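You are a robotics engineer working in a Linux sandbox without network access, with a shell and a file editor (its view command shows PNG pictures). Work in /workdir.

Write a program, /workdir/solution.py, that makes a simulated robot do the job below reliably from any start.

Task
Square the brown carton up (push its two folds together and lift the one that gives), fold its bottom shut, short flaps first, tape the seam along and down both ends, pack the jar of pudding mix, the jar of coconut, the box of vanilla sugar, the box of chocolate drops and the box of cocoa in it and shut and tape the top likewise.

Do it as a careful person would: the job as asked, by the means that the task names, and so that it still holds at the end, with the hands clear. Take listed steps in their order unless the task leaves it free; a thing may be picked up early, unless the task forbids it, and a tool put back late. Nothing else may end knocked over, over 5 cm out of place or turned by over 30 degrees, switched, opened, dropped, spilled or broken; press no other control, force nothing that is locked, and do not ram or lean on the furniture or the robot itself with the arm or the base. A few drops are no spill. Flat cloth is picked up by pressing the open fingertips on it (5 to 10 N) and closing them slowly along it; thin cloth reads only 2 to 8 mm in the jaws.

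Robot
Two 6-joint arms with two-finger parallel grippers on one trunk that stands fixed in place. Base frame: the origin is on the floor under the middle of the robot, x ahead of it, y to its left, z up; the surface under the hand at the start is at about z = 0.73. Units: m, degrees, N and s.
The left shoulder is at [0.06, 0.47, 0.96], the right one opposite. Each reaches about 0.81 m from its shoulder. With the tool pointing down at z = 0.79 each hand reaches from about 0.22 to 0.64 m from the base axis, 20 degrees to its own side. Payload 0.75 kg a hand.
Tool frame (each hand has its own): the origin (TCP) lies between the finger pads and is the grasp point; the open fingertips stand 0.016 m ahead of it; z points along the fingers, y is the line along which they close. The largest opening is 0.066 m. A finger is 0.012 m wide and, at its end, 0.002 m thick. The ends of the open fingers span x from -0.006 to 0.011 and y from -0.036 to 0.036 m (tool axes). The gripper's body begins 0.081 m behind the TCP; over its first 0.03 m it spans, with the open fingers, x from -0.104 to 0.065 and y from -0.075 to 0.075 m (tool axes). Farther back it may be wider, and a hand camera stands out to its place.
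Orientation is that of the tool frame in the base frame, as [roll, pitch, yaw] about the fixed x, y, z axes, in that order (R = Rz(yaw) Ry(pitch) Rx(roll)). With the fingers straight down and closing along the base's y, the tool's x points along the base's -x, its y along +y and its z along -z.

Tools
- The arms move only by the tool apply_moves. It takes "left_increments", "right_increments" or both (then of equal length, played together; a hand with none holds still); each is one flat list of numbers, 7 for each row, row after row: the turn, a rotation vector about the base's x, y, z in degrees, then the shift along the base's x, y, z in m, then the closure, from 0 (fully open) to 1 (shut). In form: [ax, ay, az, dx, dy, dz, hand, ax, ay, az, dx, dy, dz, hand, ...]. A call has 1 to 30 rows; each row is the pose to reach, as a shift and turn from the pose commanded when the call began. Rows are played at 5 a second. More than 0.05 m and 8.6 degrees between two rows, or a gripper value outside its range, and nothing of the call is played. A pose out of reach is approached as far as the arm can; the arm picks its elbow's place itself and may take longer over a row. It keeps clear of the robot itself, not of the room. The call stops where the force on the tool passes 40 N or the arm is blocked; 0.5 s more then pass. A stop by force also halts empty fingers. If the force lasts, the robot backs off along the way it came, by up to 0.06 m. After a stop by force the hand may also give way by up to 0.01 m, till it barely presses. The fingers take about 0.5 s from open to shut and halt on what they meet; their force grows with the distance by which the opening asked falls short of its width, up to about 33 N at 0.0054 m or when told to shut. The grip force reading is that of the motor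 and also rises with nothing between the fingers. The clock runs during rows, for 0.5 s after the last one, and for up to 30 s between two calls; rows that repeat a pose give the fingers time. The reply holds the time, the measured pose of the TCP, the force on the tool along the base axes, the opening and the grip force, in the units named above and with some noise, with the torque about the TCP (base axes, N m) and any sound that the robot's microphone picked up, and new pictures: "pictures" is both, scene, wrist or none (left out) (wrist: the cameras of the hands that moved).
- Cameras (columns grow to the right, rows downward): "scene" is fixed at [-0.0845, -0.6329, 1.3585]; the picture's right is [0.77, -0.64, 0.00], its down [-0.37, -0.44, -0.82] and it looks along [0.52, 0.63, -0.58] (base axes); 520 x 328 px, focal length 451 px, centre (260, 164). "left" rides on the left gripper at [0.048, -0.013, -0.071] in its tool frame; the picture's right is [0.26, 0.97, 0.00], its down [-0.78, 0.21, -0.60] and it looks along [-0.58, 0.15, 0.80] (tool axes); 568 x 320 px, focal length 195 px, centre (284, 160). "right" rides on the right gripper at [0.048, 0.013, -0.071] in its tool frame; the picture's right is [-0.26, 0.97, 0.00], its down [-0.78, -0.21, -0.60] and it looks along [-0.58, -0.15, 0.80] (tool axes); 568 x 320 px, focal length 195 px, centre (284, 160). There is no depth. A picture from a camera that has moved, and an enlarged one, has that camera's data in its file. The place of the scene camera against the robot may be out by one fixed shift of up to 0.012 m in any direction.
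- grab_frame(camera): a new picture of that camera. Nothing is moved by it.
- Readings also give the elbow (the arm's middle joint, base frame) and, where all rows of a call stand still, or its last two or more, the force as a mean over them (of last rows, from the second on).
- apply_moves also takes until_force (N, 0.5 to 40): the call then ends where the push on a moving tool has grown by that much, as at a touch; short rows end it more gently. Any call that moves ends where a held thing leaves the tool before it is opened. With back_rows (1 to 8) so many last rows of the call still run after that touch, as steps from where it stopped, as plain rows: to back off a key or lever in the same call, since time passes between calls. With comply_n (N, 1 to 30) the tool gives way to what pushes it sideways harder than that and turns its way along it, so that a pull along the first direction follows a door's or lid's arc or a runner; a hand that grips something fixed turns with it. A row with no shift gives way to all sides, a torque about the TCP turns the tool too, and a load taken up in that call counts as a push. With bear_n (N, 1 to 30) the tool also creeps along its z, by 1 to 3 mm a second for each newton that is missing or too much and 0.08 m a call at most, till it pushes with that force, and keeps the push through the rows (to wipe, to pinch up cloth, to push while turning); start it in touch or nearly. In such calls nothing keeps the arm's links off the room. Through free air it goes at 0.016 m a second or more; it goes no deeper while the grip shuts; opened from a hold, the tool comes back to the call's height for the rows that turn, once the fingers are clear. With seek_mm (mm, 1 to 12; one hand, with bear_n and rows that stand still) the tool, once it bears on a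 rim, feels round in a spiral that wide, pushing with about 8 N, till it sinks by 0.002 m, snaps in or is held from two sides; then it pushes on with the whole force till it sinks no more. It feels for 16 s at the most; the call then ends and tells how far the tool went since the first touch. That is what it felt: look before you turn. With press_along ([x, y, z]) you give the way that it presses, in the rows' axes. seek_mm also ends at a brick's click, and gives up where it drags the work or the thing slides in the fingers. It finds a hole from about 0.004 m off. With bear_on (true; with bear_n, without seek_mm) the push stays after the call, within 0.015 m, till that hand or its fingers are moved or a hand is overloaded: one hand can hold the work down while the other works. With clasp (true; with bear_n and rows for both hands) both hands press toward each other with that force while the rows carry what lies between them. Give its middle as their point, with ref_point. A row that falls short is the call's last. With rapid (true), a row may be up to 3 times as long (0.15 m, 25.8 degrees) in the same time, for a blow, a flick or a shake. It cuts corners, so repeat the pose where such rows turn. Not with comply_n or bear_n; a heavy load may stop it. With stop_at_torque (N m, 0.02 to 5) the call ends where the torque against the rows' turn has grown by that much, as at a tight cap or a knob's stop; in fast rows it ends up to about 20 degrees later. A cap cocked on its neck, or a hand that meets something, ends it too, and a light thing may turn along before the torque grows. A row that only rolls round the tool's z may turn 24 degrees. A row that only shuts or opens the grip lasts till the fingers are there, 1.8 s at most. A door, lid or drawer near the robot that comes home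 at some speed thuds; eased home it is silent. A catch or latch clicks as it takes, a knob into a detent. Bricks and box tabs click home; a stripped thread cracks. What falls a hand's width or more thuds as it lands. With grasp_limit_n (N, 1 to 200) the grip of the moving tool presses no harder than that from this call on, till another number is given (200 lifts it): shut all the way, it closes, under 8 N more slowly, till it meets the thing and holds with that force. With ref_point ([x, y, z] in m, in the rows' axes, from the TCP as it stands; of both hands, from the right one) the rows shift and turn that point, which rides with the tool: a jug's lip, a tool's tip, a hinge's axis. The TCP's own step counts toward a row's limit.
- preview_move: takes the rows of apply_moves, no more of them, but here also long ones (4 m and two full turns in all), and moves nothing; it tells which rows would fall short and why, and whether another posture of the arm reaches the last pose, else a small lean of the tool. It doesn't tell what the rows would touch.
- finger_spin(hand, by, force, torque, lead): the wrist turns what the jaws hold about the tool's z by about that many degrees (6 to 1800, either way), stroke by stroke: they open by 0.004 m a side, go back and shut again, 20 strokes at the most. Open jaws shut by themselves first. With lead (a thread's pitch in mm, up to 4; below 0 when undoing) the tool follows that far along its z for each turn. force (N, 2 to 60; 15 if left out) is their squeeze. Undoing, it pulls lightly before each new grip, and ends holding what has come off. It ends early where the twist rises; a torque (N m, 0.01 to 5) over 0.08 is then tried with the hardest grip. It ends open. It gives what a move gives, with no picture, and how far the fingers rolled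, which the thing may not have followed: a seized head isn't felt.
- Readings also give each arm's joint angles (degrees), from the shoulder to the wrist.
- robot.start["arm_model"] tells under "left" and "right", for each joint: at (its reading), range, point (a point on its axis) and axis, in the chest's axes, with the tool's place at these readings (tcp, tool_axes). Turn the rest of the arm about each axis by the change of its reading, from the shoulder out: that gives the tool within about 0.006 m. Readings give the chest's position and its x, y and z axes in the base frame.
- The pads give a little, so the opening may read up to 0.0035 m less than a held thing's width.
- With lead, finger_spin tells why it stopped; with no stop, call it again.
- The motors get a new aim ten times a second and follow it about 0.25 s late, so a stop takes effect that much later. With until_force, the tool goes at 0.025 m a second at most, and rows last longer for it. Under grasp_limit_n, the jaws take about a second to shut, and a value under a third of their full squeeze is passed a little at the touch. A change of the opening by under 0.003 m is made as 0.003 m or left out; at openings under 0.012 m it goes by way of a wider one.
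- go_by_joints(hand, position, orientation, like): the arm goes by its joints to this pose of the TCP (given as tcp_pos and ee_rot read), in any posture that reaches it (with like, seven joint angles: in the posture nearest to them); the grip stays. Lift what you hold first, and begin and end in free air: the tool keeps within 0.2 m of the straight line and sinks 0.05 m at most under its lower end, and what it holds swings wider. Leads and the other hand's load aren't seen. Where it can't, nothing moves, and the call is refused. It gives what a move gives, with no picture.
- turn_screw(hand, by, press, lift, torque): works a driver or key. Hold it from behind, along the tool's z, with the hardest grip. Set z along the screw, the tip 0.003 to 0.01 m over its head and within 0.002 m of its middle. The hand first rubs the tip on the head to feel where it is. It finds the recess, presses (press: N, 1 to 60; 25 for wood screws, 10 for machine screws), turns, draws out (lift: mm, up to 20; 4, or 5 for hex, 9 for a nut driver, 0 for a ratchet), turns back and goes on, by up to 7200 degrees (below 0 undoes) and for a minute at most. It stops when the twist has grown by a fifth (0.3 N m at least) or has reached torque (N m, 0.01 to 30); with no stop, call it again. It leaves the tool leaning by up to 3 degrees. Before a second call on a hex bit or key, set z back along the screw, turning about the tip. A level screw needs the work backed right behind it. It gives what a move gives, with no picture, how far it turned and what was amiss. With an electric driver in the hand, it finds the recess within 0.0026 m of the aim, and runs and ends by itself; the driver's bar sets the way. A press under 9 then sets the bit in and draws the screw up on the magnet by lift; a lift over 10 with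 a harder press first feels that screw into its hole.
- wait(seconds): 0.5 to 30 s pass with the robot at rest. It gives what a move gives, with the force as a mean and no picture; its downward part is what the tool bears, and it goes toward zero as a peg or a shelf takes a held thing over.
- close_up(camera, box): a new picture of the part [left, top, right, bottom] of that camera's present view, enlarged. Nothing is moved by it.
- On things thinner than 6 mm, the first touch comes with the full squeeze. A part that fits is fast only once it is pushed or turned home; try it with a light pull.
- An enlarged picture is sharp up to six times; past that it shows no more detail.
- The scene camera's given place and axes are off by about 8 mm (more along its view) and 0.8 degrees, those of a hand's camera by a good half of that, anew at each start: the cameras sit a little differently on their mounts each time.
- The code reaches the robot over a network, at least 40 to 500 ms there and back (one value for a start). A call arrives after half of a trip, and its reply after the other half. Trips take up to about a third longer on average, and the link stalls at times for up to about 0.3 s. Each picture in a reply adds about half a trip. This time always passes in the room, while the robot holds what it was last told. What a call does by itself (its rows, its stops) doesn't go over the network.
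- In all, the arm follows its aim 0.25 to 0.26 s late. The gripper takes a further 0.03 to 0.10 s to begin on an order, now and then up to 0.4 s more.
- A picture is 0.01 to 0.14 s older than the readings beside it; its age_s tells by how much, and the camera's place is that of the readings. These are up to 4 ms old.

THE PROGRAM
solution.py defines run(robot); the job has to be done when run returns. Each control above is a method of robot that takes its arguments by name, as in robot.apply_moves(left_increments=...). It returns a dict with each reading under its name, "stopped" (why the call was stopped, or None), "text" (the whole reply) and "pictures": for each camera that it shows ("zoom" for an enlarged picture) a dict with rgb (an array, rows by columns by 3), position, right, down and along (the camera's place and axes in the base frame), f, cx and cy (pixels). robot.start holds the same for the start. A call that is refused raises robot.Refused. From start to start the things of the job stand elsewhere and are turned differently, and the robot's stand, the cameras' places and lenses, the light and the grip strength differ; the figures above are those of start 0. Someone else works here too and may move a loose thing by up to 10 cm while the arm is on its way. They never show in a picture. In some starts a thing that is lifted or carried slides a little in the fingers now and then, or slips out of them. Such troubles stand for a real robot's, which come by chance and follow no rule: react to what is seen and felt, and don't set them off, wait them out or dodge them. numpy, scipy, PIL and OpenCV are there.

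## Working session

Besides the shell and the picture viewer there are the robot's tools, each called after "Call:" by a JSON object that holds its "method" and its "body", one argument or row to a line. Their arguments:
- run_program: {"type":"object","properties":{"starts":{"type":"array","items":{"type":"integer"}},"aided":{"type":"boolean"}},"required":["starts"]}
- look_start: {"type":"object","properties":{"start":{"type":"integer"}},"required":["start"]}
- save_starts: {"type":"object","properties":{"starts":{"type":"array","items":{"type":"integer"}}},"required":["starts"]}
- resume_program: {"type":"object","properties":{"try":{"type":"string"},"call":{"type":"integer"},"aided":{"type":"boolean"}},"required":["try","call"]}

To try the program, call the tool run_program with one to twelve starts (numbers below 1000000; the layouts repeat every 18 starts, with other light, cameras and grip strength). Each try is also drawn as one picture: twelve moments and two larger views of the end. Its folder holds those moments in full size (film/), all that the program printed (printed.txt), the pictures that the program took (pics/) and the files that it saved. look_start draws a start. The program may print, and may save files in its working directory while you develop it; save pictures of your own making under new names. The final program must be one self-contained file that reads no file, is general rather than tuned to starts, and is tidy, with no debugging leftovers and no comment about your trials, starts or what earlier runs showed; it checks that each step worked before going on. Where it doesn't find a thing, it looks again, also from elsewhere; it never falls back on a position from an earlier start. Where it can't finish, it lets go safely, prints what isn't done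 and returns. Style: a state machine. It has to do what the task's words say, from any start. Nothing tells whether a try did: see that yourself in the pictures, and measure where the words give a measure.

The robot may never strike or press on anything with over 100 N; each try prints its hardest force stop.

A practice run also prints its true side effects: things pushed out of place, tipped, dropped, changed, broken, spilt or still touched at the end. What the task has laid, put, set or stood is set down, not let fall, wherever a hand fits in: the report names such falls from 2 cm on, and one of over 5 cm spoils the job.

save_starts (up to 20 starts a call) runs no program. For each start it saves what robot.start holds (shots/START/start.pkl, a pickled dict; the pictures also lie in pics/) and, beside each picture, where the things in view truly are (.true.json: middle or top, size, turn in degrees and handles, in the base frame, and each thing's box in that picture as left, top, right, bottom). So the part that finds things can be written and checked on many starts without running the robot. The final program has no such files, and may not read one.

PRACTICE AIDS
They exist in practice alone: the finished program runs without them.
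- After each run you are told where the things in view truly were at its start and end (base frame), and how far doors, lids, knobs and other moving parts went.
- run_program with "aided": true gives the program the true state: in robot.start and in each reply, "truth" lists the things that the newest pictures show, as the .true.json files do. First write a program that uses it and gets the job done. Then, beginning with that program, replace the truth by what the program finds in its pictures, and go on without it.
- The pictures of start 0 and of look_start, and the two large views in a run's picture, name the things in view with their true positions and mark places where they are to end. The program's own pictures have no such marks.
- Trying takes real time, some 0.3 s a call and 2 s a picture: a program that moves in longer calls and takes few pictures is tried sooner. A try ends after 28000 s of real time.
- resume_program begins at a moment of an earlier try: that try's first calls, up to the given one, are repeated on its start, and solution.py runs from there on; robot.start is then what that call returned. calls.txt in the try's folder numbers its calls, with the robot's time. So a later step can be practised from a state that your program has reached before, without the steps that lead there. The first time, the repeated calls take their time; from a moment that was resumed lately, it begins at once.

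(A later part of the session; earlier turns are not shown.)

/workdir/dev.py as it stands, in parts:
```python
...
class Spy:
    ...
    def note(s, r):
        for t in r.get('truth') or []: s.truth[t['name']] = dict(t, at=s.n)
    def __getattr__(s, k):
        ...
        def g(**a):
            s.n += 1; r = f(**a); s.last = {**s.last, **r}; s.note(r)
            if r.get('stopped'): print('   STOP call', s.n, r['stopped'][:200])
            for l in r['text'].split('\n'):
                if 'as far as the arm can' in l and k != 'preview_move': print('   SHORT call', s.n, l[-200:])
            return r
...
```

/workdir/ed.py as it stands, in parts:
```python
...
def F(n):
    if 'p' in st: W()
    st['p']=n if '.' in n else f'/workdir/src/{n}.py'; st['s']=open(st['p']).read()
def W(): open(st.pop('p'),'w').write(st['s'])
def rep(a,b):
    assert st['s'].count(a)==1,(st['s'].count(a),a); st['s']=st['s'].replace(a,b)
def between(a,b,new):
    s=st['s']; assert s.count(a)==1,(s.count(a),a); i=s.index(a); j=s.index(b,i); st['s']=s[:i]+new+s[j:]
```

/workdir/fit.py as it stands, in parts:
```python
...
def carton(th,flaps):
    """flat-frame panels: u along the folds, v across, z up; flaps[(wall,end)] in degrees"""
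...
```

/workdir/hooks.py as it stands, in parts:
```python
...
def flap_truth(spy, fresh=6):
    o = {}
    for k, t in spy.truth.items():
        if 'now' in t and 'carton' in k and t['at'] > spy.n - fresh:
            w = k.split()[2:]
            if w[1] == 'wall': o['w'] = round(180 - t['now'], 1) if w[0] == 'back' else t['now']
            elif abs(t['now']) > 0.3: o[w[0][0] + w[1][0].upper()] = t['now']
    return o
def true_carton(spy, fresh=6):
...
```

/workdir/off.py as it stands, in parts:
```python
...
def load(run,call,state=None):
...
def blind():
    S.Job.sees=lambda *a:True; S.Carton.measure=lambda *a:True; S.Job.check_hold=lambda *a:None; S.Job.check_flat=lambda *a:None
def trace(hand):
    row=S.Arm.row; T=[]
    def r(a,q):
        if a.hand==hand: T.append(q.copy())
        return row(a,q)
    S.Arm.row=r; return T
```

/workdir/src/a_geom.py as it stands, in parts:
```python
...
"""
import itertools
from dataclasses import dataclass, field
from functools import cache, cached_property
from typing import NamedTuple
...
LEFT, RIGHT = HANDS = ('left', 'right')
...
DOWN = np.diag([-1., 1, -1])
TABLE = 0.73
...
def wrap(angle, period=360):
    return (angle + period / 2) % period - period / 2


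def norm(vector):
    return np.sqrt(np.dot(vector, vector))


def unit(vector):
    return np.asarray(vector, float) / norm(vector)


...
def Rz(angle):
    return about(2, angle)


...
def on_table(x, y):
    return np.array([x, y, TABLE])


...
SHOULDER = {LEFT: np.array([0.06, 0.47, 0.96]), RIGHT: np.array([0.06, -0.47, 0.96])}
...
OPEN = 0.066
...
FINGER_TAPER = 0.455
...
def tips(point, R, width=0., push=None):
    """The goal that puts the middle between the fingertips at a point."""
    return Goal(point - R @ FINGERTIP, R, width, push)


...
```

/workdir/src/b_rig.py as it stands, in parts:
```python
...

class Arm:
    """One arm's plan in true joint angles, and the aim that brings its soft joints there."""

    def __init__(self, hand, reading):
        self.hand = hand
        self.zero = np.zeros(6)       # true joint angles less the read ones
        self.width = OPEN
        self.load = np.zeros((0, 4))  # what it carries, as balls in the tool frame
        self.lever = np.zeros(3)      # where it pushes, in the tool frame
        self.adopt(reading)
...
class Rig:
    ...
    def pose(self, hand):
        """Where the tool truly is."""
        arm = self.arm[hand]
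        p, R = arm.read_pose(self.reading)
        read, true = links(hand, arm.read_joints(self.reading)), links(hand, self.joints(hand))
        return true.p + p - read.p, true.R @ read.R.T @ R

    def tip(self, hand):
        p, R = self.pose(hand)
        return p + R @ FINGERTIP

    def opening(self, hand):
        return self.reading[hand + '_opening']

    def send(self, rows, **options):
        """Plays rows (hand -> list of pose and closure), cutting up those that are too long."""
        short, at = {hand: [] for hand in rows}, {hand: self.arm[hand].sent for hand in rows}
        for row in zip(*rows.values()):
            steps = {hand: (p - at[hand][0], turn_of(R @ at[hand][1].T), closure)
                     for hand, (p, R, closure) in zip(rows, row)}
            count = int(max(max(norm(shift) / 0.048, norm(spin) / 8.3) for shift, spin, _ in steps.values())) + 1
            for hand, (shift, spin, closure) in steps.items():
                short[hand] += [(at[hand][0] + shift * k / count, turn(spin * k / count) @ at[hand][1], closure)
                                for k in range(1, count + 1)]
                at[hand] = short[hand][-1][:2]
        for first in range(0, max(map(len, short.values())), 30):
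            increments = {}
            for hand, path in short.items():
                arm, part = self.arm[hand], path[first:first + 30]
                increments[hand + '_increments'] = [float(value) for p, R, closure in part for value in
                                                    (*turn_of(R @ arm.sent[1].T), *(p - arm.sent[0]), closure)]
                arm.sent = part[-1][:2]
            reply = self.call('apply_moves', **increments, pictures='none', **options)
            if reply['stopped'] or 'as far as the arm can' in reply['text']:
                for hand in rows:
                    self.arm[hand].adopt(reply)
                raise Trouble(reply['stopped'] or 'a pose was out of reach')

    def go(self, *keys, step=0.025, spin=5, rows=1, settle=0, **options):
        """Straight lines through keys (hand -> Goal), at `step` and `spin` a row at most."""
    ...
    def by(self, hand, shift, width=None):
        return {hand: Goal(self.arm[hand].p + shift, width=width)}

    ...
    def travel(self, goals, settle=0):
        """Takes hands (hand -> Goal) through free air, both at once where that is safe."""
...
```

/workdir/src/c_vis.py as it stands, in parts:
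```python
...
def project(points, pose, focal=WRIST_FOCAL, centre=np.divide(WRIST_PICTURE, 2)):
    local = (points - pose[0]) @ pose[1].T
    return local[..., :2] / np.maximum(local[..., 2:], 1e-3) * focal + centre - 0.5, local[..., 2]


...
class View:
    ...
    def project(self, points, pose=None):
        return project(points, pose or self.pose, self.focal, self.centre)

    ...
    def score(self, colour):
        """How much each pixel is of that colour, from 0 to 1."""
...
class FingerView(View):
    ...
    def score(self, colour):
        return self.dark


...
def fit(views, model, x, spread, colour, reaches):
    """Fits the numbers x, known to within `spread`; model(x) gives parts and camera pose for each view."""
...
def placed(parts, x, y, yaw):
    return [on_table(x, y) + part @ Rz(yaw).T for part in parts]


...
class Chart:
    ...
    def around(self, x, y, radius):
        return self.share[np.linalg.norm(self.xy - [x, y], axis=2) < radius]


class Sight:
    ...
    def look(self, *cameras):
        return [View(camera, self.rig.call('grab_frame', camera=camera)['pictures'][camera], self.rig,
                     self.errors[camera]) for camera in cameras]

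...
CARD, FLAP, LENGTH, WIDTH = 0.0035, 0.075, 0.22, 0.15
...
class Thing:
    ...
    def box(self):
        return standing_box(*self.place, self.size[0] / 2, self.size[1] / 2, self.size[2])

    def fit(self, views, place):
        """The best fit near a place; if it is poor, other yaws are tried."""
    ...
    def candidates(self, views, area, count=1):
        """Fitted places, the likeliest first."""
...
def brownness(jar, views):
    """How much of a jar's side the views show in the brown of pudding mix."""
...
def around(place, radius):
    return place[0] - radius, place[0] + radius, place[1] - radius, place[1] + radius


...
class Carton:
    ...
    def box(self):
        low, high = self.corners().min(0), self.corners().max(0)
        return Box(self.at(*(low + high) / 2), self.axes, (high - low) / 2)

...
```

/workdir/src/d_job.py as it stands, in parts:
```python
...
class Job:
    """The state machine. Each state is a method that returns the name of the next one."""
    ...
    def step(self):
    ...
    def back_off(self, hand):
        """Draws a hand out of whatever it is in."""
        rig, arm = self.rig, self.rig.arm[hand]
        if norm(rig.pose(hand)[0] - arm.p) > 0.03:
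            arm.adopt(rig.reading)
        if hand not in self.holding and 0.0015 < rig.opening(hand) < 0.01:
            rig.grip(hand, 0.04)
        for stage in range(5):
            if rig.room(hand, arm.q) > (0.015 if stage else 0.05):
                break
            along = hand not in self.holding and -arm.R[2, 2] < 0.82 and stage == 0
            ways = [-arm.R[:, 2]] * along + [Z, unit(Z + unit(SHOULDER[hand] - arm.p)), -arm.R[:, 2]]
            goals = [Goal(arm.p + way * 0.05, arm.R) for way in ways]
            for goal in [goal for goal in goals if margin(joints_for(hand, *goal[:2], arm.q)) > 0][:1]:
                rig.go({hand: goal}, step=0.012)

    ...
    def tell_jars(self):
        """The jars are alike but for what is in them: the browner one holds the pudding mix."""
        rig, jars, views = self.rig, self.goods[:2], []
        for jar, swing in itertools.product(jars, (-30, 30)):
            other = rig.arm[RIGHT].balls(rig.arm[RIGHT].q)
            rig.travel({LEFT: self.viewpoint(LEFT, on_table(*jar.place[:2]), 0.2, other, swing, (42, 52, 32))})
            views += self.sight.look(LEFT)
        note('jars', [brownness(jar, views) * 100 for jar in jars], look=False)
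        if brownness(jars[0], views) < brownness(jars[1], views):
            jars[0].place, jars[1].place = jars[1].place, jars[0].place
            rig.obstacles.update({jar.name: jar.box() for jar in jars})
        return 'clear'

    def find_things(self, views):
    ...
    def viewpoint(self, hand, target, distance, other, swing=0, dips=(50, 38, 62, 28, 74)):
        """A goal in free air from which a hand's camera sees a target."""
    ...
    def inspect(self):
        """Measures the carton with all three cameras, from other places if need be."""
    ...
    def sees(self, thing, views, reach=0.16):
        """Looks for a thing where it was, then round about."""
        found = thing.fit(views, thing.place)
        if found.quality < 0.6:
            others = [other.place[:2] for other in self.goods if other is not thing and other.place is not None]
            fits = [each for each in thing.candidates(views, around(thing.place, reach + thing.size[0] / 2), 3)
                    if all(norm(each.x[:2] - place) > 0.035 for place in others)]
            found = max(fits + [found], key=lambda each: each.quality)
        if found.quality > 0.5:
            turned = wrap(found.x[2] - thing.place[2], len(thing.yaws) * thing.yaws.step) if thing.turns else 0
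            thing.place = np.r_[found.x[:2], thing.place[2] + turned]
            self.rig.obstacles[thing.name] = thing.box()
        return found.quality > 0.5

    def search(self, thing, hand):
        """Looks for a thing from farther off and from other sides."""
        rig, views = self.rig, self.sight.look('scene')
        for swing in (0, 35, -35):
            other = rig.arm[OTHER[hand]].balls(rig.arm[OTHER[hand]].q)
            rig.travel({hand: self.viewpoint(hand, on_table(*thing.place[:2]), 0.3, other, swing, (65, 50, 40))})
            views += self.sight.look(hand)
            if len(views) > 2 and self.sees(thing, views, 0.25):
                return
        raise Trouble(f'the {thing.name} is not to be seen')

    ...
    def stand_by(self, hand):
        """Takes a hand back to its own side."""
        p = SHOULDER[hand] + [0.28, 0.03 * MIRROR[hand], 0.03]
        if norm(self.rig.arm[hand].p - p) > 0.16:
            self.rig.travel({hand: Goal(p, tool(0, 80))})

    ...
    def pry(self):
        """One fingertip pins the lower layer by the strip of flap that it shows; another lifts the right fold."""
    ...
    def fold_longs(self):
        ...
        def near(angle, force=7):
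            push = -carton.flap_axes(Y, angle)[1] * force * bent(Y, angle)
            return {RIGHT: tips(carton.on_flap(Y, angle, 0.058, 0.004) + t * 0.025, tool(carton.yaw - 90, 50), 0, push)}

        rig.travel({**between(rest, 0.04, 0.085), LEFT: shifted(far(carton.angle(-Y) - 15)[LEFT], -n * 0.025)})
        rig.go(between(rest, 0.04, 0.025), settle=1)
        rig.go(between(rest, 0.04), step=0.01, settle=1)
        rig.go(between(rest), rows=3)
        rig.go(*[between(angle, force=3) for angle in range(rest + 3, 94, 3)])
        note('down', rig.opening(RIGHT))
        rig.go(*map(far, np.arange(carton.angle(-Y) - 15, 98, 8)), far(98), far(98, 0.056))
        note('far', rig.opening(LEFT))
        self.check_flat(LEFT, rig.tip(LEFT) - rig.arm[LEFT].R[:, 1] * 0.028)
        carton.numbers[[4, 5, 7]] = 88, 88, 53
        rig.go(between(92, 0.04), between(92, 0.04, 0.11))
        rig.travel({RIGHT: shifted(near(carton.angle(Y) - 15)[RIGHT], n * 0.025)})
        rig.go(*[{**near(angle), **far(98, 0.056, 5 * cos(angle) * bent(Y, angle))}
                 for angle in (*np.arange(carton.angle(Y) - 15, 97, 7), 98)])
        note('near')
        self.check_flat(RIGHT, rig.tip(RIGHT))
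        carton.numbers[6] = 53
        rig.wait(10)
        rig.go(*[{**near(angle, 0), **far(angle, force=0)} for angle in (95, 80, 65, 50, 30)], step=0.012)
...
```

View /workdir/runs/079_start14/film.png

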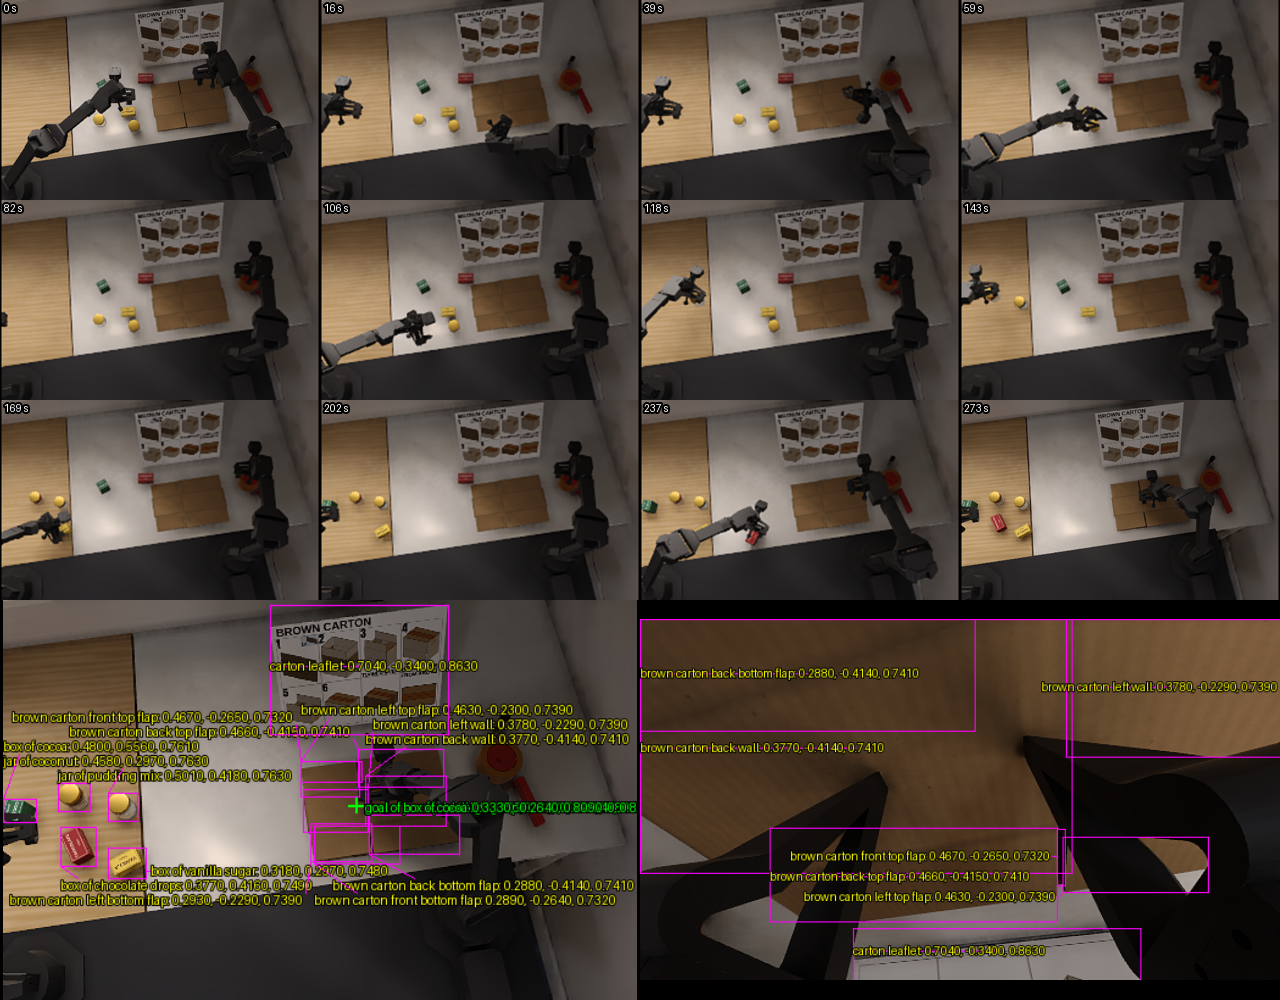

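```bash
cd /workdir; for s in runs/078*; do echo "$s: "; sed -n '/== position/,/== pry/p' $s/log.txt | grep -vE "^==" | cut -c1-140 | head -6; done; sed -n '/def position/,/def pry/p' src_078/d_job.py
```

```text
runs/078_start0: 
runs/078_start1: 
runs/078_start10: 
   measured #116 True q 0.79/1 [ 0.323 -0.135] [16.1  2.1] doubt [0.4 0.7] err [ 3.5 -1.8  0.5] w=2.0
   measured #127 True q 0.80/1 [ 0.428 -0.064] [1.2 2. ] doubt [0.4 0.4] err [ 1.1 -0.9  1. ] w=2.0
runs/078_start11: 
   measured #103 True q 0.77/1 [ 0.468 -0.101] [9.3 1.6] doubt [0.3 0.4] err [-4.4 -2.  -0.2] w=2.0
   measured #114 True q 0.78/1 [ 0.431 -0.131] [0.  1.5] doubt [0.3 0.4] err [-4.5 -2.2 -0.2] w=2.0
runs/078_start12: 
   measured #135 True q 0.78/1 [ 0.395 -0.217] [-14.    2.7] doubt [0.5 0.4] err [-3.3 -6.5 -1.4] w=2.0
   measured #145 True q 0.76/1 [ 0.429 -0.151] [-0.1  2.5] doubt [0.4 0.5] err [-2.  -7.4 -1.1] w=2.0
runs/078_start14: 
   measured #139 True q 0.82/1 [ 0.372 -0.263] [-0.   1.8] doubt [0.3 0.5] err [-2.9  1.8 -0. ] w=2.0
   STOP call 144 stopped in row 3 (right hand): the force on the tool passed its limit at 40 N (the readings are from after the stop); the c
position: stopped in row 3 (right hand): the force on the tool passed its limit at 40 N (the readings are from after the stop); the commande
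runs/078_start16: 
   measured #103 True q 0.91/1 [ 0.372 -0.148] [16.3  2. ] doubt [0.3 0.4] err [4.5 1.2 0.8] w=2.0
   measured #114 True q 0.82/1 [ 0.426 -0.13 ] [2.  1.9] doubt [0.3 0.4] err [4.3 2.5 0.4] w=2.0
runs/078_start2: 
runs/078_start4: 
   measured #125 True q 0.86/1 [ 0.395 -0.274] [-4.8  2.1] doubt [0.3 0.5] err [-1.7 -7.6 -1. ] w=2.0
   measured #136 True q 0.76/1 [ 0.429 -0.154] [-0.2  1.9] doubt [0.4 0.4] err [-1.1 -8.  -0.9] w=2.0
runs/078_start5: 
runs/078_start6: 
   measured #104 True q 0.80/1 [ 0.478 -0.088] [8.8 1.9] doubt [0.3 0.5] err [-0.5 -6.3 -0.9] w=2.0
   measured #115 True q 0.78/1 [ 0.435 -0.093] [-0.   2.1] doubt [0.3 0.4] err [-0.8 -5.8 -0.8] w=2.0
runs/078_start8: 
   measured #133 True q 0.83/1 [ 0.394 -0.12 ] [-4.5  2.3] doubt [0.3 0.3] err [ 6.2 -0.3 -0.4] w=2.0
   measured #144 True q 0.77/1 [ 0.428 -0.13 ] [-0.3  2.3] doubt [0.3 0.3] err [ 6.4 -0.2 -0.8] w=2.0
    def position(self):
        """Slides the flat carton, under two fingertips, to where both hands have room."""
        rig, carton = self.rig, self.inspect()
        error = self.opening_place - carton.numbers[:3]
        if norm(error[:2]) < 0.015 and abs(error[2]) < 5:
            return 'pry'
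        self.count('slide')
        self.stand_by(LEFT)

        def press(part, height, force=0):
            x, y, yaw = carton.numbers[:3] + error * [min(1, part * 1.3), min(1, part * 1.3), part]
            return {RIGHT: tips(on_table(x, y) + Rz(yaw) @ [0, -0.09, height], Rz(yaw) @ DOWN, OPEN, -Z * force)}

        rig.travel(press(0, 0.04), settle=1)
        rig.go(press(0, 0.012), press(0, 0.005, 7), step=0.008)
        rig.go(*[press(part, 0.005, 7) for part in (0.25, 0.5, 0.75, 1)], step=0.012, spin=3)
        rig.go(press(1, 0.02), press(1, 0.07))
        carton.numbers[:3] = self.opening_place
        rig.obstacles['carton'] = carton.box()
        return 'position'

    def pry(self):
```

```bash
cd /workdir; grep -l "SHORT call 212" runs/0*/log.txt runs/0*/printed.txt 2>/dev/null; grep -h -B4 -A3 "SHORT call 212" runs/0*/log.txt | cut -c1-200; cat off.py; cat build.py; cat exp.py | head -30; grep -rh "as far as the arm can" runs/0[0-5]*/printed.txt | sort | uniq | cut -c1-420 | head -5
```

```text
runs/078_start4/log.txt
== stand call 201 t 455 real 748 cpu 14
   merits #202 [   21.    33.    31. -1099. -1101. -1103.    34.    32.    30. -1100. -1102. -1104. -1102. -1104. -1106. -1102. -1104. -1106.] |  | lag [ 1. -3. -1.] [-1. -2. -2.] F 11 6
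   pinch #207 3.6 | bB=-8.4 lB=-0.7 lT=-0.4 rT=0.7 w=91.9 at [ 0.446 -0.173 -2.396  2.268] | lag [-1. -2. -2.] [1. 0. 1.] F 8 9
   hanging #210 | bB=0.7 lB=-0.7 lT=-0.4 w=91.2 at [  0.411  -0.146 105.896   0.335] | lag [-1. -1. -2.] [ 1. -2.  4.] F 7 23
   SHORT call 212 right hand out of reach, approached as far as the arm can: row 1 (row 1: the arm can't take that pose from this posture; short by 0.0 m and 3.0 degrees)
stand: a pose was out of reach
== END None call 213 t 481 real 800 cpu 15
"""load a checkpoint of a run offline, with a kinematic robot: job=load('078_start12', call)"""
from fake import *
import os,re,sys,types,time
S.OFFLINE=True
def load(run,call,state=None):
    line=[l for l in open(f'runs/{run}/calls.txt') if l.split()[0]==str(call)][0]; clock=float(line.split()[1])
    want=[l for l in open(f'runs/{run}/log.txt') if l.startswith('==') and f'call {call} ' in l][0].split()
    t0=os.path.getmtime(f'runs/{run}/log.txt'); ref=pickle.load(open(f'runs/{run}/survey.pkl','rb'))[2]['left'] if os.path.exists(f'runs/{run}/survey.pkl') else None
    for f in sorted(os.listdir('ck'),key=lambda f:abs(os.path.getmtime('ck/'+f)-t0)):
        if abs(float(f.split('_')[0])*5-clock)<0.6:
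            job,n,truth=pickle.load(open('ck/'+f,'rb'))
            if n==call and (ref is None or np.allclose(ref,job.sight.errors['left'])): break
    else: raise SystemExit('no checkpoint')
    fk=Fake(0); v=np.array(f[:-3].split('_'),float)
    for h,q in zip(S.HANDS,(v[1:8],v[8:])):
        fk.q[h]=np.delete(q,2); fk.cmd[h]=job.rig.arm[h].sent; a=S.links(h,fk.q[h])
        fk.r.update({h+'_tcp_pos':a.p,h+'_ee_rot':Rotation.from_matrix(a.R).as_euler('xyz',degrees=True),h+'_joint angles':q,h+'_opening':job.rig.arm[h].width})
    spy=S.Spy(fk); spy.n=n; fresh=S.Job(spy)
    for o,nw in ((job.rig,fresh.rig),(job,fresh)):
        for k,v in vars(nw).items(): vars(o).setdefault(k,v)
    job.rig.robot=spy; job.rig.reading=dict(fk.r); S.JOB=job; job.true=truth; S.resumed(job)
    if state: job.state=state
    return job
def blind():
    S.Job.sees=lambda *a:True; S.Carton.measure=lambda *a:True; S.Job.check_hold=lambda *a:None; S.Job.check_flat=lambda *a:None
def trace(hand):
    row=S.Arm.row; T=[]
    def r(a,q):
        if a.hand==hand: T.append(q.copy())
        return row(a,q)
    S.Arm.row=r; return T
import glob,sys
src='\n\n'.join(open(f).read() for f in sorted(glob.glob('/workdir/src/*.py')))
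if len(sys.argv)>1 and sys.argv[1]=='final': open('/workdir/solution.py','w').write(src)
else:
    dev=open('/workdir/dev.py').read().replace("exec(open('/workdir/hooks.py').read())",open('/workdir/hooks.py').read())
    if len(sys.argv)>2: dev+=open('/workdir/'+sys.argv[2]).read()
    open('/workdir/solution.py','w').write(src+'\nSTOP_AT=%r\n'%(sys.argv[1] if len(sys.argv)>1 else None)+dev)
compile(open('/workdir/solution.py').read(),'solution.py','exec')
def experiment(job):
    rig = job.rig; dice = np.random.default_rng(0); out = []
    for hand in HANDS:
        rig.anchor(hand); arm = rig.arm[hand]; n = 0
        while n < 130:
            p = np.array([dice.uniform(0.18, 0.42), dice.uniform(-0.35, 0.1) * MIRROR[hand], dice.uniform(0.74, 0.95)])
            R = tool(dice.uniform(-30, 110) * MIRROR[hand], dice.uniform(-5, 90), dice.uniform(-120, 120)); q = joints_for(hand, p, R, arm.q)
            if margin(q) < 5 or abs(q[3]) > 120: continue
            b = arm_balls(hand, q, 0.03); g = box_gap(b, FURNITURE[1:])
            if not -0.02 < g < 0.04 or box_gap(b, FURNITURE[:1]) < 0: continue
            n += 1
            try: r = rig.robot.preview_move(**{hand + '_increments': [float(v) for v in (*turn_of(R @ arm.sent[1].T), *(p - arm.sent[0]), 0.55)]}); out.append((hand, q, g, r['text']))
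            except rig.robot.Refused as e: out.append((hand, q, g, str(e)))
    pickle.dump(out, open('prev.pkl', 'wb')); job.state = None
FAR right [-0.0153 -0.176  -0.0293] ached as far as the arm can: row 1 (row 1: the arm can't take that pose from this posture; short by 0.009 m and 1.0 degrees)
FAR right [-0.0385 -0.1323 -0.01  ] hed as far as the arm can: row 3 (row 3: joint 6 at its end (1 is at the shoulder); short by 0.011 m and 4.0 degrees)
FAR right [-0.0549 -0.1039  0.0134] ched as far as the arm can: row 2 (row 2: joint 6 at its end (1 is at the shoulder); short by 0.01 m and 3.0 degrees)
FAR right [-0.0617 -0.0924  0.0292] hed as far as the arm can: row 2 (row 2: joint 6 at its end (1 is at the shoulder); short by 0.011 m and 4.0 degrees)
FAR right [-0.0667 -0.0834  0.046 ] hed as far as the arm can: row 2 (row 2: joint 6 at its end (1 is at the shoulder); short by 0.007 m and 3.0 degrees)
```

```bash
cd /workdir; python build.py None; cat > t50.py <<'E'
from off import *
for run,call in (('079_start17',170),):
    job=load(run,call); blind(); T=trace('right')
    S.Job.pinch=lambda *a:None
    job.step()
    np.set_printoptions(precision=0,suppress=True)
    print(job.rig.arm['right'].zero.round(1)); print(np.array(T)[-24:])
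E
python t50.py; for s in 0 2 4 5 6 8 15; do grep -E "best #" runs/079_start$s/log.txt | head -1 | cut -c1-50; done
```

```text
   best #170 36.7 right 15 -1.0 18 |  | lag [-0.  1.  4.] [-1. -0. -2.] F 1 1
   hanging #177 |  | lag [-0.  2.  5.] [3. 1. 9.] F 1 1
[-1.  0. -1.  1.  2. -0.]
[[ 41.   7.  90.  -0.  53. -63.]
 [ 40.   9.  87.   2.  56. -65.]
 [ 39.  11.  83.   4.  59. -66.]
 [ 38.  13.  80.   5.  63. -68.]
 [ 37.  16.  76.   7.  66. -69.]
 [ 37.  18.  73.   8.  69. -69.]
 [ 36.  21.  70.   9.  72. -70.]
 [ 35.  24.  67.  11.  75. -71.]
 [ 35.  27.  63.  12.  78. -71.]
 [ 34.  30.  60.  12.  81. -71.]
 [ 34.  33.  56.  13.  84. -71.]
 [ 34.  36.  52.  14.  87. -71.]
 [ 34.  36.  53.  14.  86. -72.]
 [ 34.  36.  54.  14.  85. -72.]
 [ 34.  36.  55.  14.  84. -72.]
 [ 34.  36.  55.  14.  84. -72.]
 [ 34.  36.  56.  14.  83. -72.]
 [ 34.  36.  56.  14.  83. -72.]
 [ 34.  36.  56.  14.  83. -72.]
 [ 34.  36.  56.  14.  83. -72.]
 [ 33.  36.  55.  14.  85. -72.]
 [ 33.  36.  53.  14.  87. -72.]
 [ 33.  36.  51.  14.  89. -72.]
 [ 32.  36.  49.  14.  91. -72.]]
   best #190 32.32 right 15 -1.0 18 |  | lag [-1. 
   best #176 23.94 right 15 -1.0 18 |  | lag [-2. 
   best #186 36.7 right 15 -1.0 18 |  | lag [0. 1.
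   best #173 32.01 right 15 -1.0 18 |  | lag [1. 2
   best #172 32.27 right 15 -1.0 18 |  | lag [-0. 
   best #200 33.66 right 15 -1.0 18 |  | lag [ 1. 
   best #173 36.7 right 15 -1.0 18 |  | lag [-0. -
```

```bash
cd /workdir; cat ed.py; cat > t51.py <<'E'
from fake import *
import sys,cv2
ims=[]
for f in sys.argv[1:]:
    views,thing,was=pickle.load(open(f,'rb'))
    v=views[-1]; im=np.ascontiguousarray(v.rgb[:,:,::-1]); sc=cv2.cvtColor((v.score(thing.colour)*255).astype(np.uint8),cv2.COLOR_GRAY2BGR)
    for part in S.placed(thing.marks,*thing.place):
        p=v.project(part)[0]; h=cv2.convexHull(p.astype(np.float32)).astype(np.int32); cv2.polylines(sc,[h],True,(0,0,255),1)
    ims.append(np.hstack([im,sc]))
cv2.imwrite('m.png',np.vstack(ims))
E
python t51.py runs/079_start2/s406.pkl runs/079_start2/s414.pkl; for s in 0 2 4 5 8 15 6; do grep -E "   down #" runs/079_start$s/log.txt | sed -E 's/ bB=[^ ]*| bT=[^ ]*| fB=[^ ]*| fT=[^ ]*| w=.*lag//g' | cut -c1-125 | sed "s/^/$s /"; done
```

```text
"""tiny editing helpers: from ed import *; F('d_job'); rep(a,b); between(a,b,new); W()"""
st={}
def F(n):
    if 'p' in st: W()
    st['p']=n if '.' in n else f'/workdir/src/{n}.py'; st['s']=open(st['p']).read()
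def W(): open(st.pop('p'),'w').write(st['s'])
def rep(a,b):
    assert st['s'].count(a)==1,(st['s'].count(a),a); st['s']=st['s'].replace(a,b)
def between(a,b,new):
    s=st['s']; assert s.count(a)==1,(s.count(a),a); i=s.index(a); j=s.index(b,i); st['s']=s[:i]+new+s[j:]
0    down #243 58.5 | lB=98.5 lT=-0.5 rB=98.1 [ 0.  2. -5.] [-2. -1. -4.] F 4 5
0    down #547 45.0 | lB=89.7 lT=82.9 rB=89.7 rT=85.9 [-2.  2. -5.] [-0.  1.  5.] F 5 15
2    down #230 58.0 | lB=90.7 lT=-0.6 rB=91.0 [-2.  1. -7.] [ 0. -1.  4.] F 3 14
2    down #553 46.1 | lB=89.7 lT=80.0 rB=89.7 rT=85.5 [-5.  2. -6.] [1. 0. 6.] F 5 15
4    down #241 58.4 | lB=97.5 lT=-0.6 rB=98.2 [-2.  1. -6.] [-1. -0. -4.] F 3 6
4    down #534 45.6 | lB=89.7 lT=87.3 rB=89.7 rT=91.0 [-3.  0. -6.] [ 0. -1.  1.] F 4 9
5    down #227 57.2 | lB=96.9 lT=-0.5 rB=97.4 rT=0.7 [ 1.  3. -6.] [-1.  0. -4.] F 4 6
5    down #529 44.5 | lB=89.7 lT=85.8 rB=89.7 rT=88.1 [-0.  0. -4.] [ 0. -1.  3.] F 5 11
8    down #255 56.2 | lB=95.8 lT=-0.4 rB=97.0 rT=0.6 [ 1.  1. -5.] [-1. -1. -3.] F 4 6
8    down #562 44.5 | lB=89.7 lT=83.1 rB=89.7 rT=87.0 [-3.  0. -8.] [-0.  0.  6.] F 4 15
15    down #227 57.7 | lB=96.2 lT=-0.4 rB=96.8 rT=0.6 [-3. -2. -3.] [-0. -1. -2.] F 3 6
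15    down #528 45.1 | lB=89.7 lT=86.7 rB=89.7 rT=92.9 [-2. -0. -5.] [-2. -0. -1.] F 4 9
6    down #227 58.5 | lB=97.5 lT=-0.6 rB=97.5 [-2. -1. -4.] [-2. -1. -4.] F 4 5
6    down #524 44.5 | lB=89.7 lT=74.6 rB=89.7 rT=80.0 [-1.  1. -4.] [-0.  2.  9.] F 5 20
```

View /workdir/m.png

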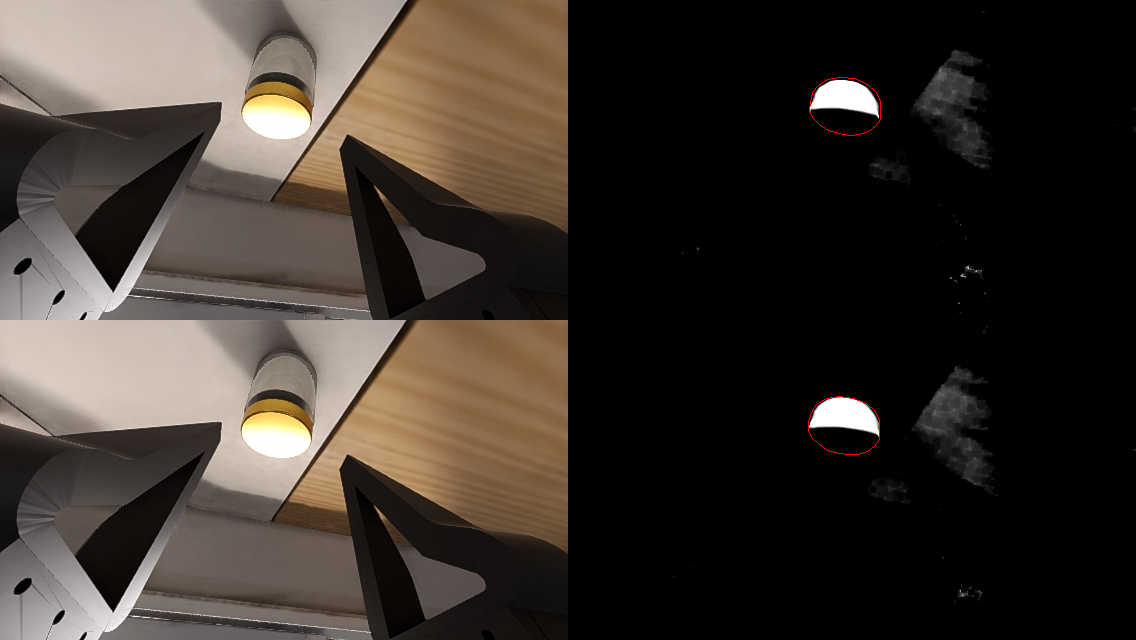

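```bash
cd /workdir; cat > e1.py <<'E'
from ed import *
F('d_job')
rep("""            along = hand not in self.holding and -arm.R[2, 2] < 0.82 and stage == 0
            ways = [-arm.R[:, 2]] * along + [Z, unit(Z + unit(SHOULDER[hand] - arm.p)), -arm.R[:, 2]]
""","""            ways = [Z, unit(Z + unit(SHOULDER[hand] - arm.p)), -arm.R[:, 2]]
            if hand not in self.holding and -arm.R[2, 2] < 0.82 and stage == 0:
                ways.reverse()
""")
between("""        found = thing.fit(views, thing.place)
        if found.quality < 0.6:""","    def search(",'''        fits = [thing.fit(views, thing.place)]
        if fits[0].quality < 0.6:
            others = [other.place[:2] for other in self.goods if other is not thing and other.place is not None]
            fits += [each for each in thing.candidates(views, around(thing.place, reach + thing.size[0] / 2), 3)
                     if all(norm(each.x[:2] - place) > 0.035 for place in others)]
        fits = [each for each in fits if each.quality > (0.3 if norm((each.x - thing.place)[:2]) < 0.008 else 0.5)]
        if fits:
            x, y, yaw = max(fits, key=lambda each: each.quality).x
            turned = wrap(yaw - thing.place[2], len(thing.yaws) * thing.yaws.step) if thing.turns else 0
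            thing.place = np.array([x, y, thing.place[2] + turned])
            self.rig.obstacles[thing.name] = thing.box()
        return bool(fits)

''')
rep("""        rig.go(*[between(angle, force=3) for angle in range(rest + 3, 94, 3)])
""","""        rig.go(*[between(angle, force=3) for angle in range(rest + 3, 94, 3)])
        for _ in range(3):
            sunk = (LENGTH / 2 - FLAP - rig.opening(RIGHT) / 2) / FINGER_TAPER
            above_level = rig.tip(RIGHT)[2] + sunk - (TABLE + carton.hinge - CARD)
            if above_level > 0.003 and sunk < 0.036:
                rig.go(rig.by(RIGHT, -Z * min(above_level + 0.002, 0.008)), rows=2)
""")
F('b_rig')
rep("""            if reply['stopped'] or 'as far as the arm can' in reply['text']:
""","""            if reply['stopped'] or fell_short(reply['text'], len(part)):
""")
rep("""class Arm:
""",'''def fell_short(text, rows):
    """Whether the reply to a move tells of a row that was missed widely, or of the last one."""
    misses = re.findall(r'row (\\d+): [^;]*; short by ([\\d.]+) m and ([\\d.]+) deg', text)
    return 'as far as the arm can' in text and not (
        misses and all(int(row) < rows and float(shift) < 0.015 and float(spin) < 6 for row, shift, spin in misses))


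class Arm:
''')
F('a_geom')
rep("import itertools\n","import itertools\nimport re\n")
rep("dataclass, field","dataclass")
W()
E
python e1.py; grep -rhoE "out of reach, approached as far as the arm can: rows? [^(]*\([^)]*\)[^\"]{0,120}" runs/0*/printed.txt runs/0*/log.txt | grep -v "can: row [0-9]* (" | head -5; grep -n "def by" -A2 src/b_rig.py; grep -n "field" src/*.py
cat > exp.py <<'E'
def experiment(job):
    rig = job.rig; carton = job.inspect(); error = job.opening_place - carton.numbers[:3]; job.stand_by(LEFT)
    def press(part, height, force=0):
        x, y, yaw = carton.numbers[:3] + error * part
        return {RIGHT: tips(on_table(x, y) + Rz(yaw) @ [0, -0.09, height], Rz(yaw) @ DOWN, OPEN, -Z * force)}
    def show(tag):
        rig.call('grab_frame', camera='scene'); t = true_carton(rig.robot, 1)
        print(tag, 'F', np.round(rig.reading['right_wrist_force']), 'T', np.round(rig.reading['right_torque'], 1), 'lag', ((rig.pose(RIGHT)[0] - rig.arm[RIGHT].p) * 1000).round(), 'z', round(1000 * (rig.tip(RIGHT)[2] - TABLE), 1), t, flap_truth(rig.robot, 1).get('w'))
    rig.travel(press(0, 0.04), settle=1)
    for part in (0.1, 0.3, 0.1, 0): rig.go(press(part, 0.04), step=0.012); show(f'air {part}')
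    for z in (0.02, 0.014, 0.01, 0.006, 0.001): rig.go(press(0, z)); show(f'down {z}')
    top = rig.tip(RIGHT)[2] - TABLE
    try:
        for part in np.arange(0, 0.6, 0.06): rig.go(press(part, top, 5), step=0.012); show(f'slide {part:.2f}')
    except Trouble: show('stopped')
    job.state = 'recover'; job.resume = 'position'
E
python build.py position exp.py
```

```text
165:    def by(self, hand, shift, width=None):
166-        return {hand: Goal(self.arm[hand].p + shift, width=width)}
167-
```

Call:
{"method": "resume_program", "body": {
  "try": "079_start14",
  "call": 141,
  "aided": true
}}

```text
start 14: the program ran to its end; ended at 301 s after 50 calls; force stops 0; side effects: none; picture: runs/080_start14/film.png
truly, at the start (base frame, m): brown carton middle [0.375, -0.265, 0.732], turned -90.0 degrees; jar of pudding mix middle [0.285, -0.05, 0.763], turned -92.0 degrees; brown carton inside top [0.33, -0.265, 0.808], turned -90.0 degrees; jar of coconut middle [0.34, 0.114, 0.763], turned 56.0 degrees; box of vanilla sugar middle [0.369, -0.027, 0.748], turned 87.0 degrees; box of chocolate drops middle [0.535, -0.139, 0.749], turned -98.0 degrees; box of cocoa middle [0.517, 0.082, 0.761], turned 113.0 degrees; brown carton left wall middle [0.375, -0.23, 0.738], turned to 2.0 degrees (shut 90.0, open 0.0); brown carton back wall middle [0.375, -0.415, 0.741], turned to 178.0 degrees (shut 90.0, open 0.0); brown carton left bottom flap middle [0.29, -0.23, 0.738], turned to 0.0 degrees (shut 90.0, open 0.0); brown carton back bottom flap middle [0.286, -0.415, 0.741], turned to 0.0 degrees (shut 90.0, open 0.0); brown carton left top flap middle [0.46, -0.23, 0.738], turned to 0.0 degrees (shut 90.0, open 0.0); brown carton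 back top flap middle [0.464, -0.415, 0.741], turned to 0.0 degrees (shut 90.0, open 0.0); brown carton front bottom flap middle [0.286, -0.265, 0.732], turned to 0.0 degrees (shut 90.0, open 0.0); brown carton front top flap middle [0.464, -0.265, 0.732], turned to 0.0 degrees (shut 90.0, open 0.0); red tape gun middle [0.404, -0.681, 0.759], turned 10.0 degrees
truly, at the end (base frame, m): brown carton middle [0.405, -0.21, 0.732], turned -90.0 degrees; jar of pudding mix middle [0.501, 0.418, 0.763], turned -32.0 degrees; brown carton inside top [0.36, -0.21, 0.808], turned -90.0 degrees; jar of coconut middle [0.458, 0.297, 0.763], turned 84.0 degrees; box of vanilla sugar middle [0.318, 0.297, 0.748], turned 112.0 degrees; box of chocolate drops middle [0.377, 0.416, 0.749], turned 22.0 degrees; box of cocoa middle [0.48, 0.556, 0.761], turned 165.0 degrees; brown carton back wall middle [0.406, -0.36, 0.741], turned to 178.0 degrees (shut 90.0, open 0.0); brown carton back top flap middle [0.495, -0.359, 0.741], turned to 0.0 degrees (shut 90.0, open 0.0); brown carton back bottom flap middle [0.317, -0.36, 0.741], turned to 0.0 degrees (shut 90.0, open 0.0); brown carton left wall middle [0.405, -0.174, 0.738], turned to 2.0 degrees (shut 90.0, open 0.0); brown carton front top flap middle [0.494, -0.209, 0.732], turned to 0.1 degrees (shut 90.0, open 0.0); brown carton front bottom flap middle [0.316, -0.21, 0.732], turned to 0.1 degrees (shut 90.0, open 0.0); brown carton left top flap middle [0.49, -0.174, 0.738], turned to 0.0 degrees (shut 90.0, open 0.0); brown carton left bottom flap middle [0.32, -0.175, 0.738], turned to 0.0 degrees (shut 90.0, open 0.0); carton leaflet middle [0.704, -0.34, 0.863], turned -90.0 degrees
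truly, parts that move: brown carton left wall turns from 90 (shut) to 0 (open) degrees: 2 at the start, 2 to 2 on the way, 2 at the end; brown carton back wall turns from 90 (shut) to 0 (open) degrees: 178 at the start, 178 to 178 on the way, 178 at the end; brown carton left bottom flap turns from 90 (shut) to 0 (open) degrees: 0 at the start, 0 to 0 on the way, 0 at the end; brown carton back bottom flap turns from 90 (shut) to 0 (open) degrees: 0 at the start, 0 to 0 on the way, 0 at the end; brown carton left top flap turns from 90 (shut) to 0 (open) degrees: 0 at the start, 0 to 0 on the way, 0 at the end; brown carton back top flap turns from 90 (shut) to 0 (open) degrees: 0 at the start, 0 to 0 on the way, 0 at the end; brown carton front bottom flap turns from 90 (shut) to 0 (open) degrees: 0 at the start, 0 to 0.1 on the way, 0.1 at the end; brown carton front top flap turns from 90 (shut) to 0 (open) degrees: 0 at the start, 0 to 0.1 on the way, 0.1 at the end
```

```bash
cd /workdir; cat runs/080_start14/log.txt | cut -c1-170
```

```text
checkpoint distance [0.044 0.656] clock 255.4
   measured #145 lying q 0.84/1 [ 0.372 -0.263] [-0.  2.] err [-2.7  1.8 -0.1] w=2.0
air 0.1 F [-9. -5.  2.] T [ 0.1 -0.3  0. ] lag [-1.  0. -1.] z 38.9 [ 0.375 -0.265  0.     0.112] 2.0
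air 0.3 F [-9. -5.  2.] T [ 0.1 -0.3  0.1] lag [-0.  0. -0.] z 39.8 [ 0.375 -0.265  0.     0.112] 2.0
air 0.1 F [11.  6. -6.] T [-0.1  0.3 -0.1] lag [-1.  0.  0.] z 40.1 [ 0.375 -0.265  0.     0.112] 2.0
air 0 F [ 9.  5. -5.] T [-0.2  0.3  0. ] lag [ 0. -0.  0.] z 40.1 [ 0.375 -0.265  0.     0.112] 2.0
down 0.02 F [2. 1. 5.] T [-0.1  0.3 -0. ] lag [-0. -1.  2.] z 21.5 [ 0.375 -0.265  0.     0.112] 2.0
down 0.014 F [3. 0. 4.] T [-0.1  0.4 -0. ] lag [ 0. -1. -0.] z 13.8 [ 0.375 -0.265  0.     0.112] 2.0
down 0.01 F [ 0. -1. 10.] T [ 0.1  0.5 -0. ] lag [-0. -2.  2.] z 11.6 [ 0.375 -0.265  0.     0.112] 2.0
down 0.006 F [-5. -2. 22.] T [-0.6  0.5 -0. ] lag [ 0. -2.  5.] z 11.3 [ 0.375 -0.265  0.034  0.114] 2.0
down 0.001 F [-12.  -5.  35.] T [-0.9  0.8 -0. ] lag [ 1. -1. 10.] z 11.3 [ 0.376 -0.265 -0.1    0.108] 2.0
slide 0.00 F [ 4.  2. -5.] T [ 0.  -0.4  0.1] lag [ 0. -1.  0.] z 11.7 [ 0.376 -0.265 -0.134  0.113] 2.0
slide 0.06 F [-10.  -7.  10.] T [ 0.1 -0.2 -0.1] lag [-1. -2.  0.] z 11.5 [ 0.378 -0.26  -0.055  0.116] 2.0
slide 0.12 F [-9. -8. 10.] T [ 0.1 -0.2 -0. ] lag [-0. -3.  0.] z 11.5 [ 0.382 -0.254 -0.102  0.116] 2.0
slide 0.18 F [-10.  -7.  10.] T [ 0.3 -0.3  0.1] lag [-0. -2.  0.] z 11.6 [ 0.385 -0.247  0.091  0.122] 2.0
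slide 0.24 F [-10.  -8.  10.] T [ 0.2 -0.2  0.1] lag [ 0. -1.  0.] z 11.5 [ 0.389 -0.241  0.015  0.116] 2.0
slide 0.30 F [-10.  -8.  11.] T [ 0.2 -0.2  0.1] lag [ 0. -1.  0.] z 11.6 [ 0.392 -0.235  0.175  0.118] 2.0
slide 0.36 F [-10.  -8.  10.] T [ 0.3 -0.2  0.2] lag [ 0. -2.  0.] z 11.5 [ 0.395 -0.229  0.336  0.114] 2.0
slide 0.42 F [-10.  -8.  10.] T [ 0.3 -0.3  0.1] lag [ 0. -2.  0.] z 11.3 [ 0.399 -0.222  0.332  0.119] 2.0
slide 0.48 F [-10.  -7.   8.] T [ 0.2 -0.3  0.2] lag [-1. -3.  0.] z 11.3 [ 0.401 -0.216  0.307  0.116] 2.0
slide 0.54 F [-10.  -8.   7.] T [ 0.3 -0.3  0.2] lag [-0. -4.  0.] z 11.4 [ 0.405 -0.211  0.355  0.117] 2.0
== recover call 187 t 296 real 93 cpu 2
== END position call 191 t 301 real 98 cpu 2
```

```bash
cd /workdir; cat > e1.py <<'E'
from ed import *
F('d_job')
between("        def press(part, height, force=0):\n            x, y, yaw = carton.numbers[:3] + error * [min","    def pry(",'''        detour = max(0, 0.003 * abs(error[2]) - norm(error[:2]) / 2)

        def press(part, height, force=0):
            """The carton turns with the fingers only while it slides, so a short way is made longer."""
            x, y, yaw = carton.numbers[:3] + error * part + Y * detour * (1 - abs(2 * part - 1))
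            return {RIGHT: tips(on_table(x, y) + Rz(yaw) @ [0, -0.09, height], Rz(yaw) @ DOWN, OPEN, -Z * force)}

        rig.travel(press(0, 0.04), settle=1)
        for height in (0.012, 0.008, 0.004, 0):
            rig.go(press(0, height), step=0.008)
            top = rig.tip(RIGHT)[2] - TABLE
            if top > height + 0.0035:
                break
        rig.go(*[press(part, top, 12) for part in (0, 0.25, 0.5, 0.75, 1)], step=0.006, spin=2)
        note('slid', top, look=False)
        rig.go(press(1, 0.02), press(1, 0.07))
        carton.numbers[:3] = self.opening_place
        rig.obstacles['carton'] = carton.box()
        return 'position'

''')
rep("""            rig.travel({LEFT: self.viewpoint(LEFT, on_table(*jar.place[:2]), 0.2, other, swing, (42, 52, 32))})
            views += self.sight.look(LEFT)
        note('jars', [brownness(jar, views) * 100 for jar in jars], look=False)
        if brownness(jars[0], views) < brownness(jars[1], views):
""","""            rig.travel({LEFT: self.viewpoint(LEFT, on_table(*jar.place[:2]), 0.2, other, swing, (42, 52, 32))})
            views += self.sight.look(LEFT)
        for jar, own in zip(jars, (views[:2], views[2:])):
            if not self.sees(jar, own[1:]):
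                self.search(jar, LEFT)
        note('jars', [brownness(jar, views) * 100 for jar in jars], look=False)
        if brownness(jars[0], views) < brownness(jars[1], views):
""")
F('dev.py')
rep("""print('   SHORT call', s.n, l[-200:])""","""print('   SHORT call', s.n, l[-400:])""")
W()
E
python e1.py; python build.py pry; grep -h "jars #" runs/079*/log.txt | cut -c1-40; grep "== position" runs/079_start13/log.txt | head -1
```

```text
   jars #47 [ 0.   21.19] |  | lag [-1. 
   jars #49 [ 0.   60.79] |  | lag [ 0. 
   jars #48 [ 0.62 67.13] |  | lag [-2. 
   jars #49 [ 0.  61.6] |  | lag [-1. -1
   jars #48 [ 0.   23.17] |  | lag [ 1. 
   jars #50 [28.09  0.  ] |  | lag [-1. 
   jars #50 [ 0.   67.99] |  | lag [-1. 
   jars #47 [25.1   0.13] |  | lag [-1. 
   jars #49 [ 0.   22.34] |  | lag [1. 0
   jars #49 [74.5  0. ] |  | lag [-1. -0
   jars #47 [31.38  0.  ] |  | lag [-1. 
   jars #47 [ 0.   73.76] |  | lag [-1. 
== position call 122 t 227 real 354 cpu 14
```

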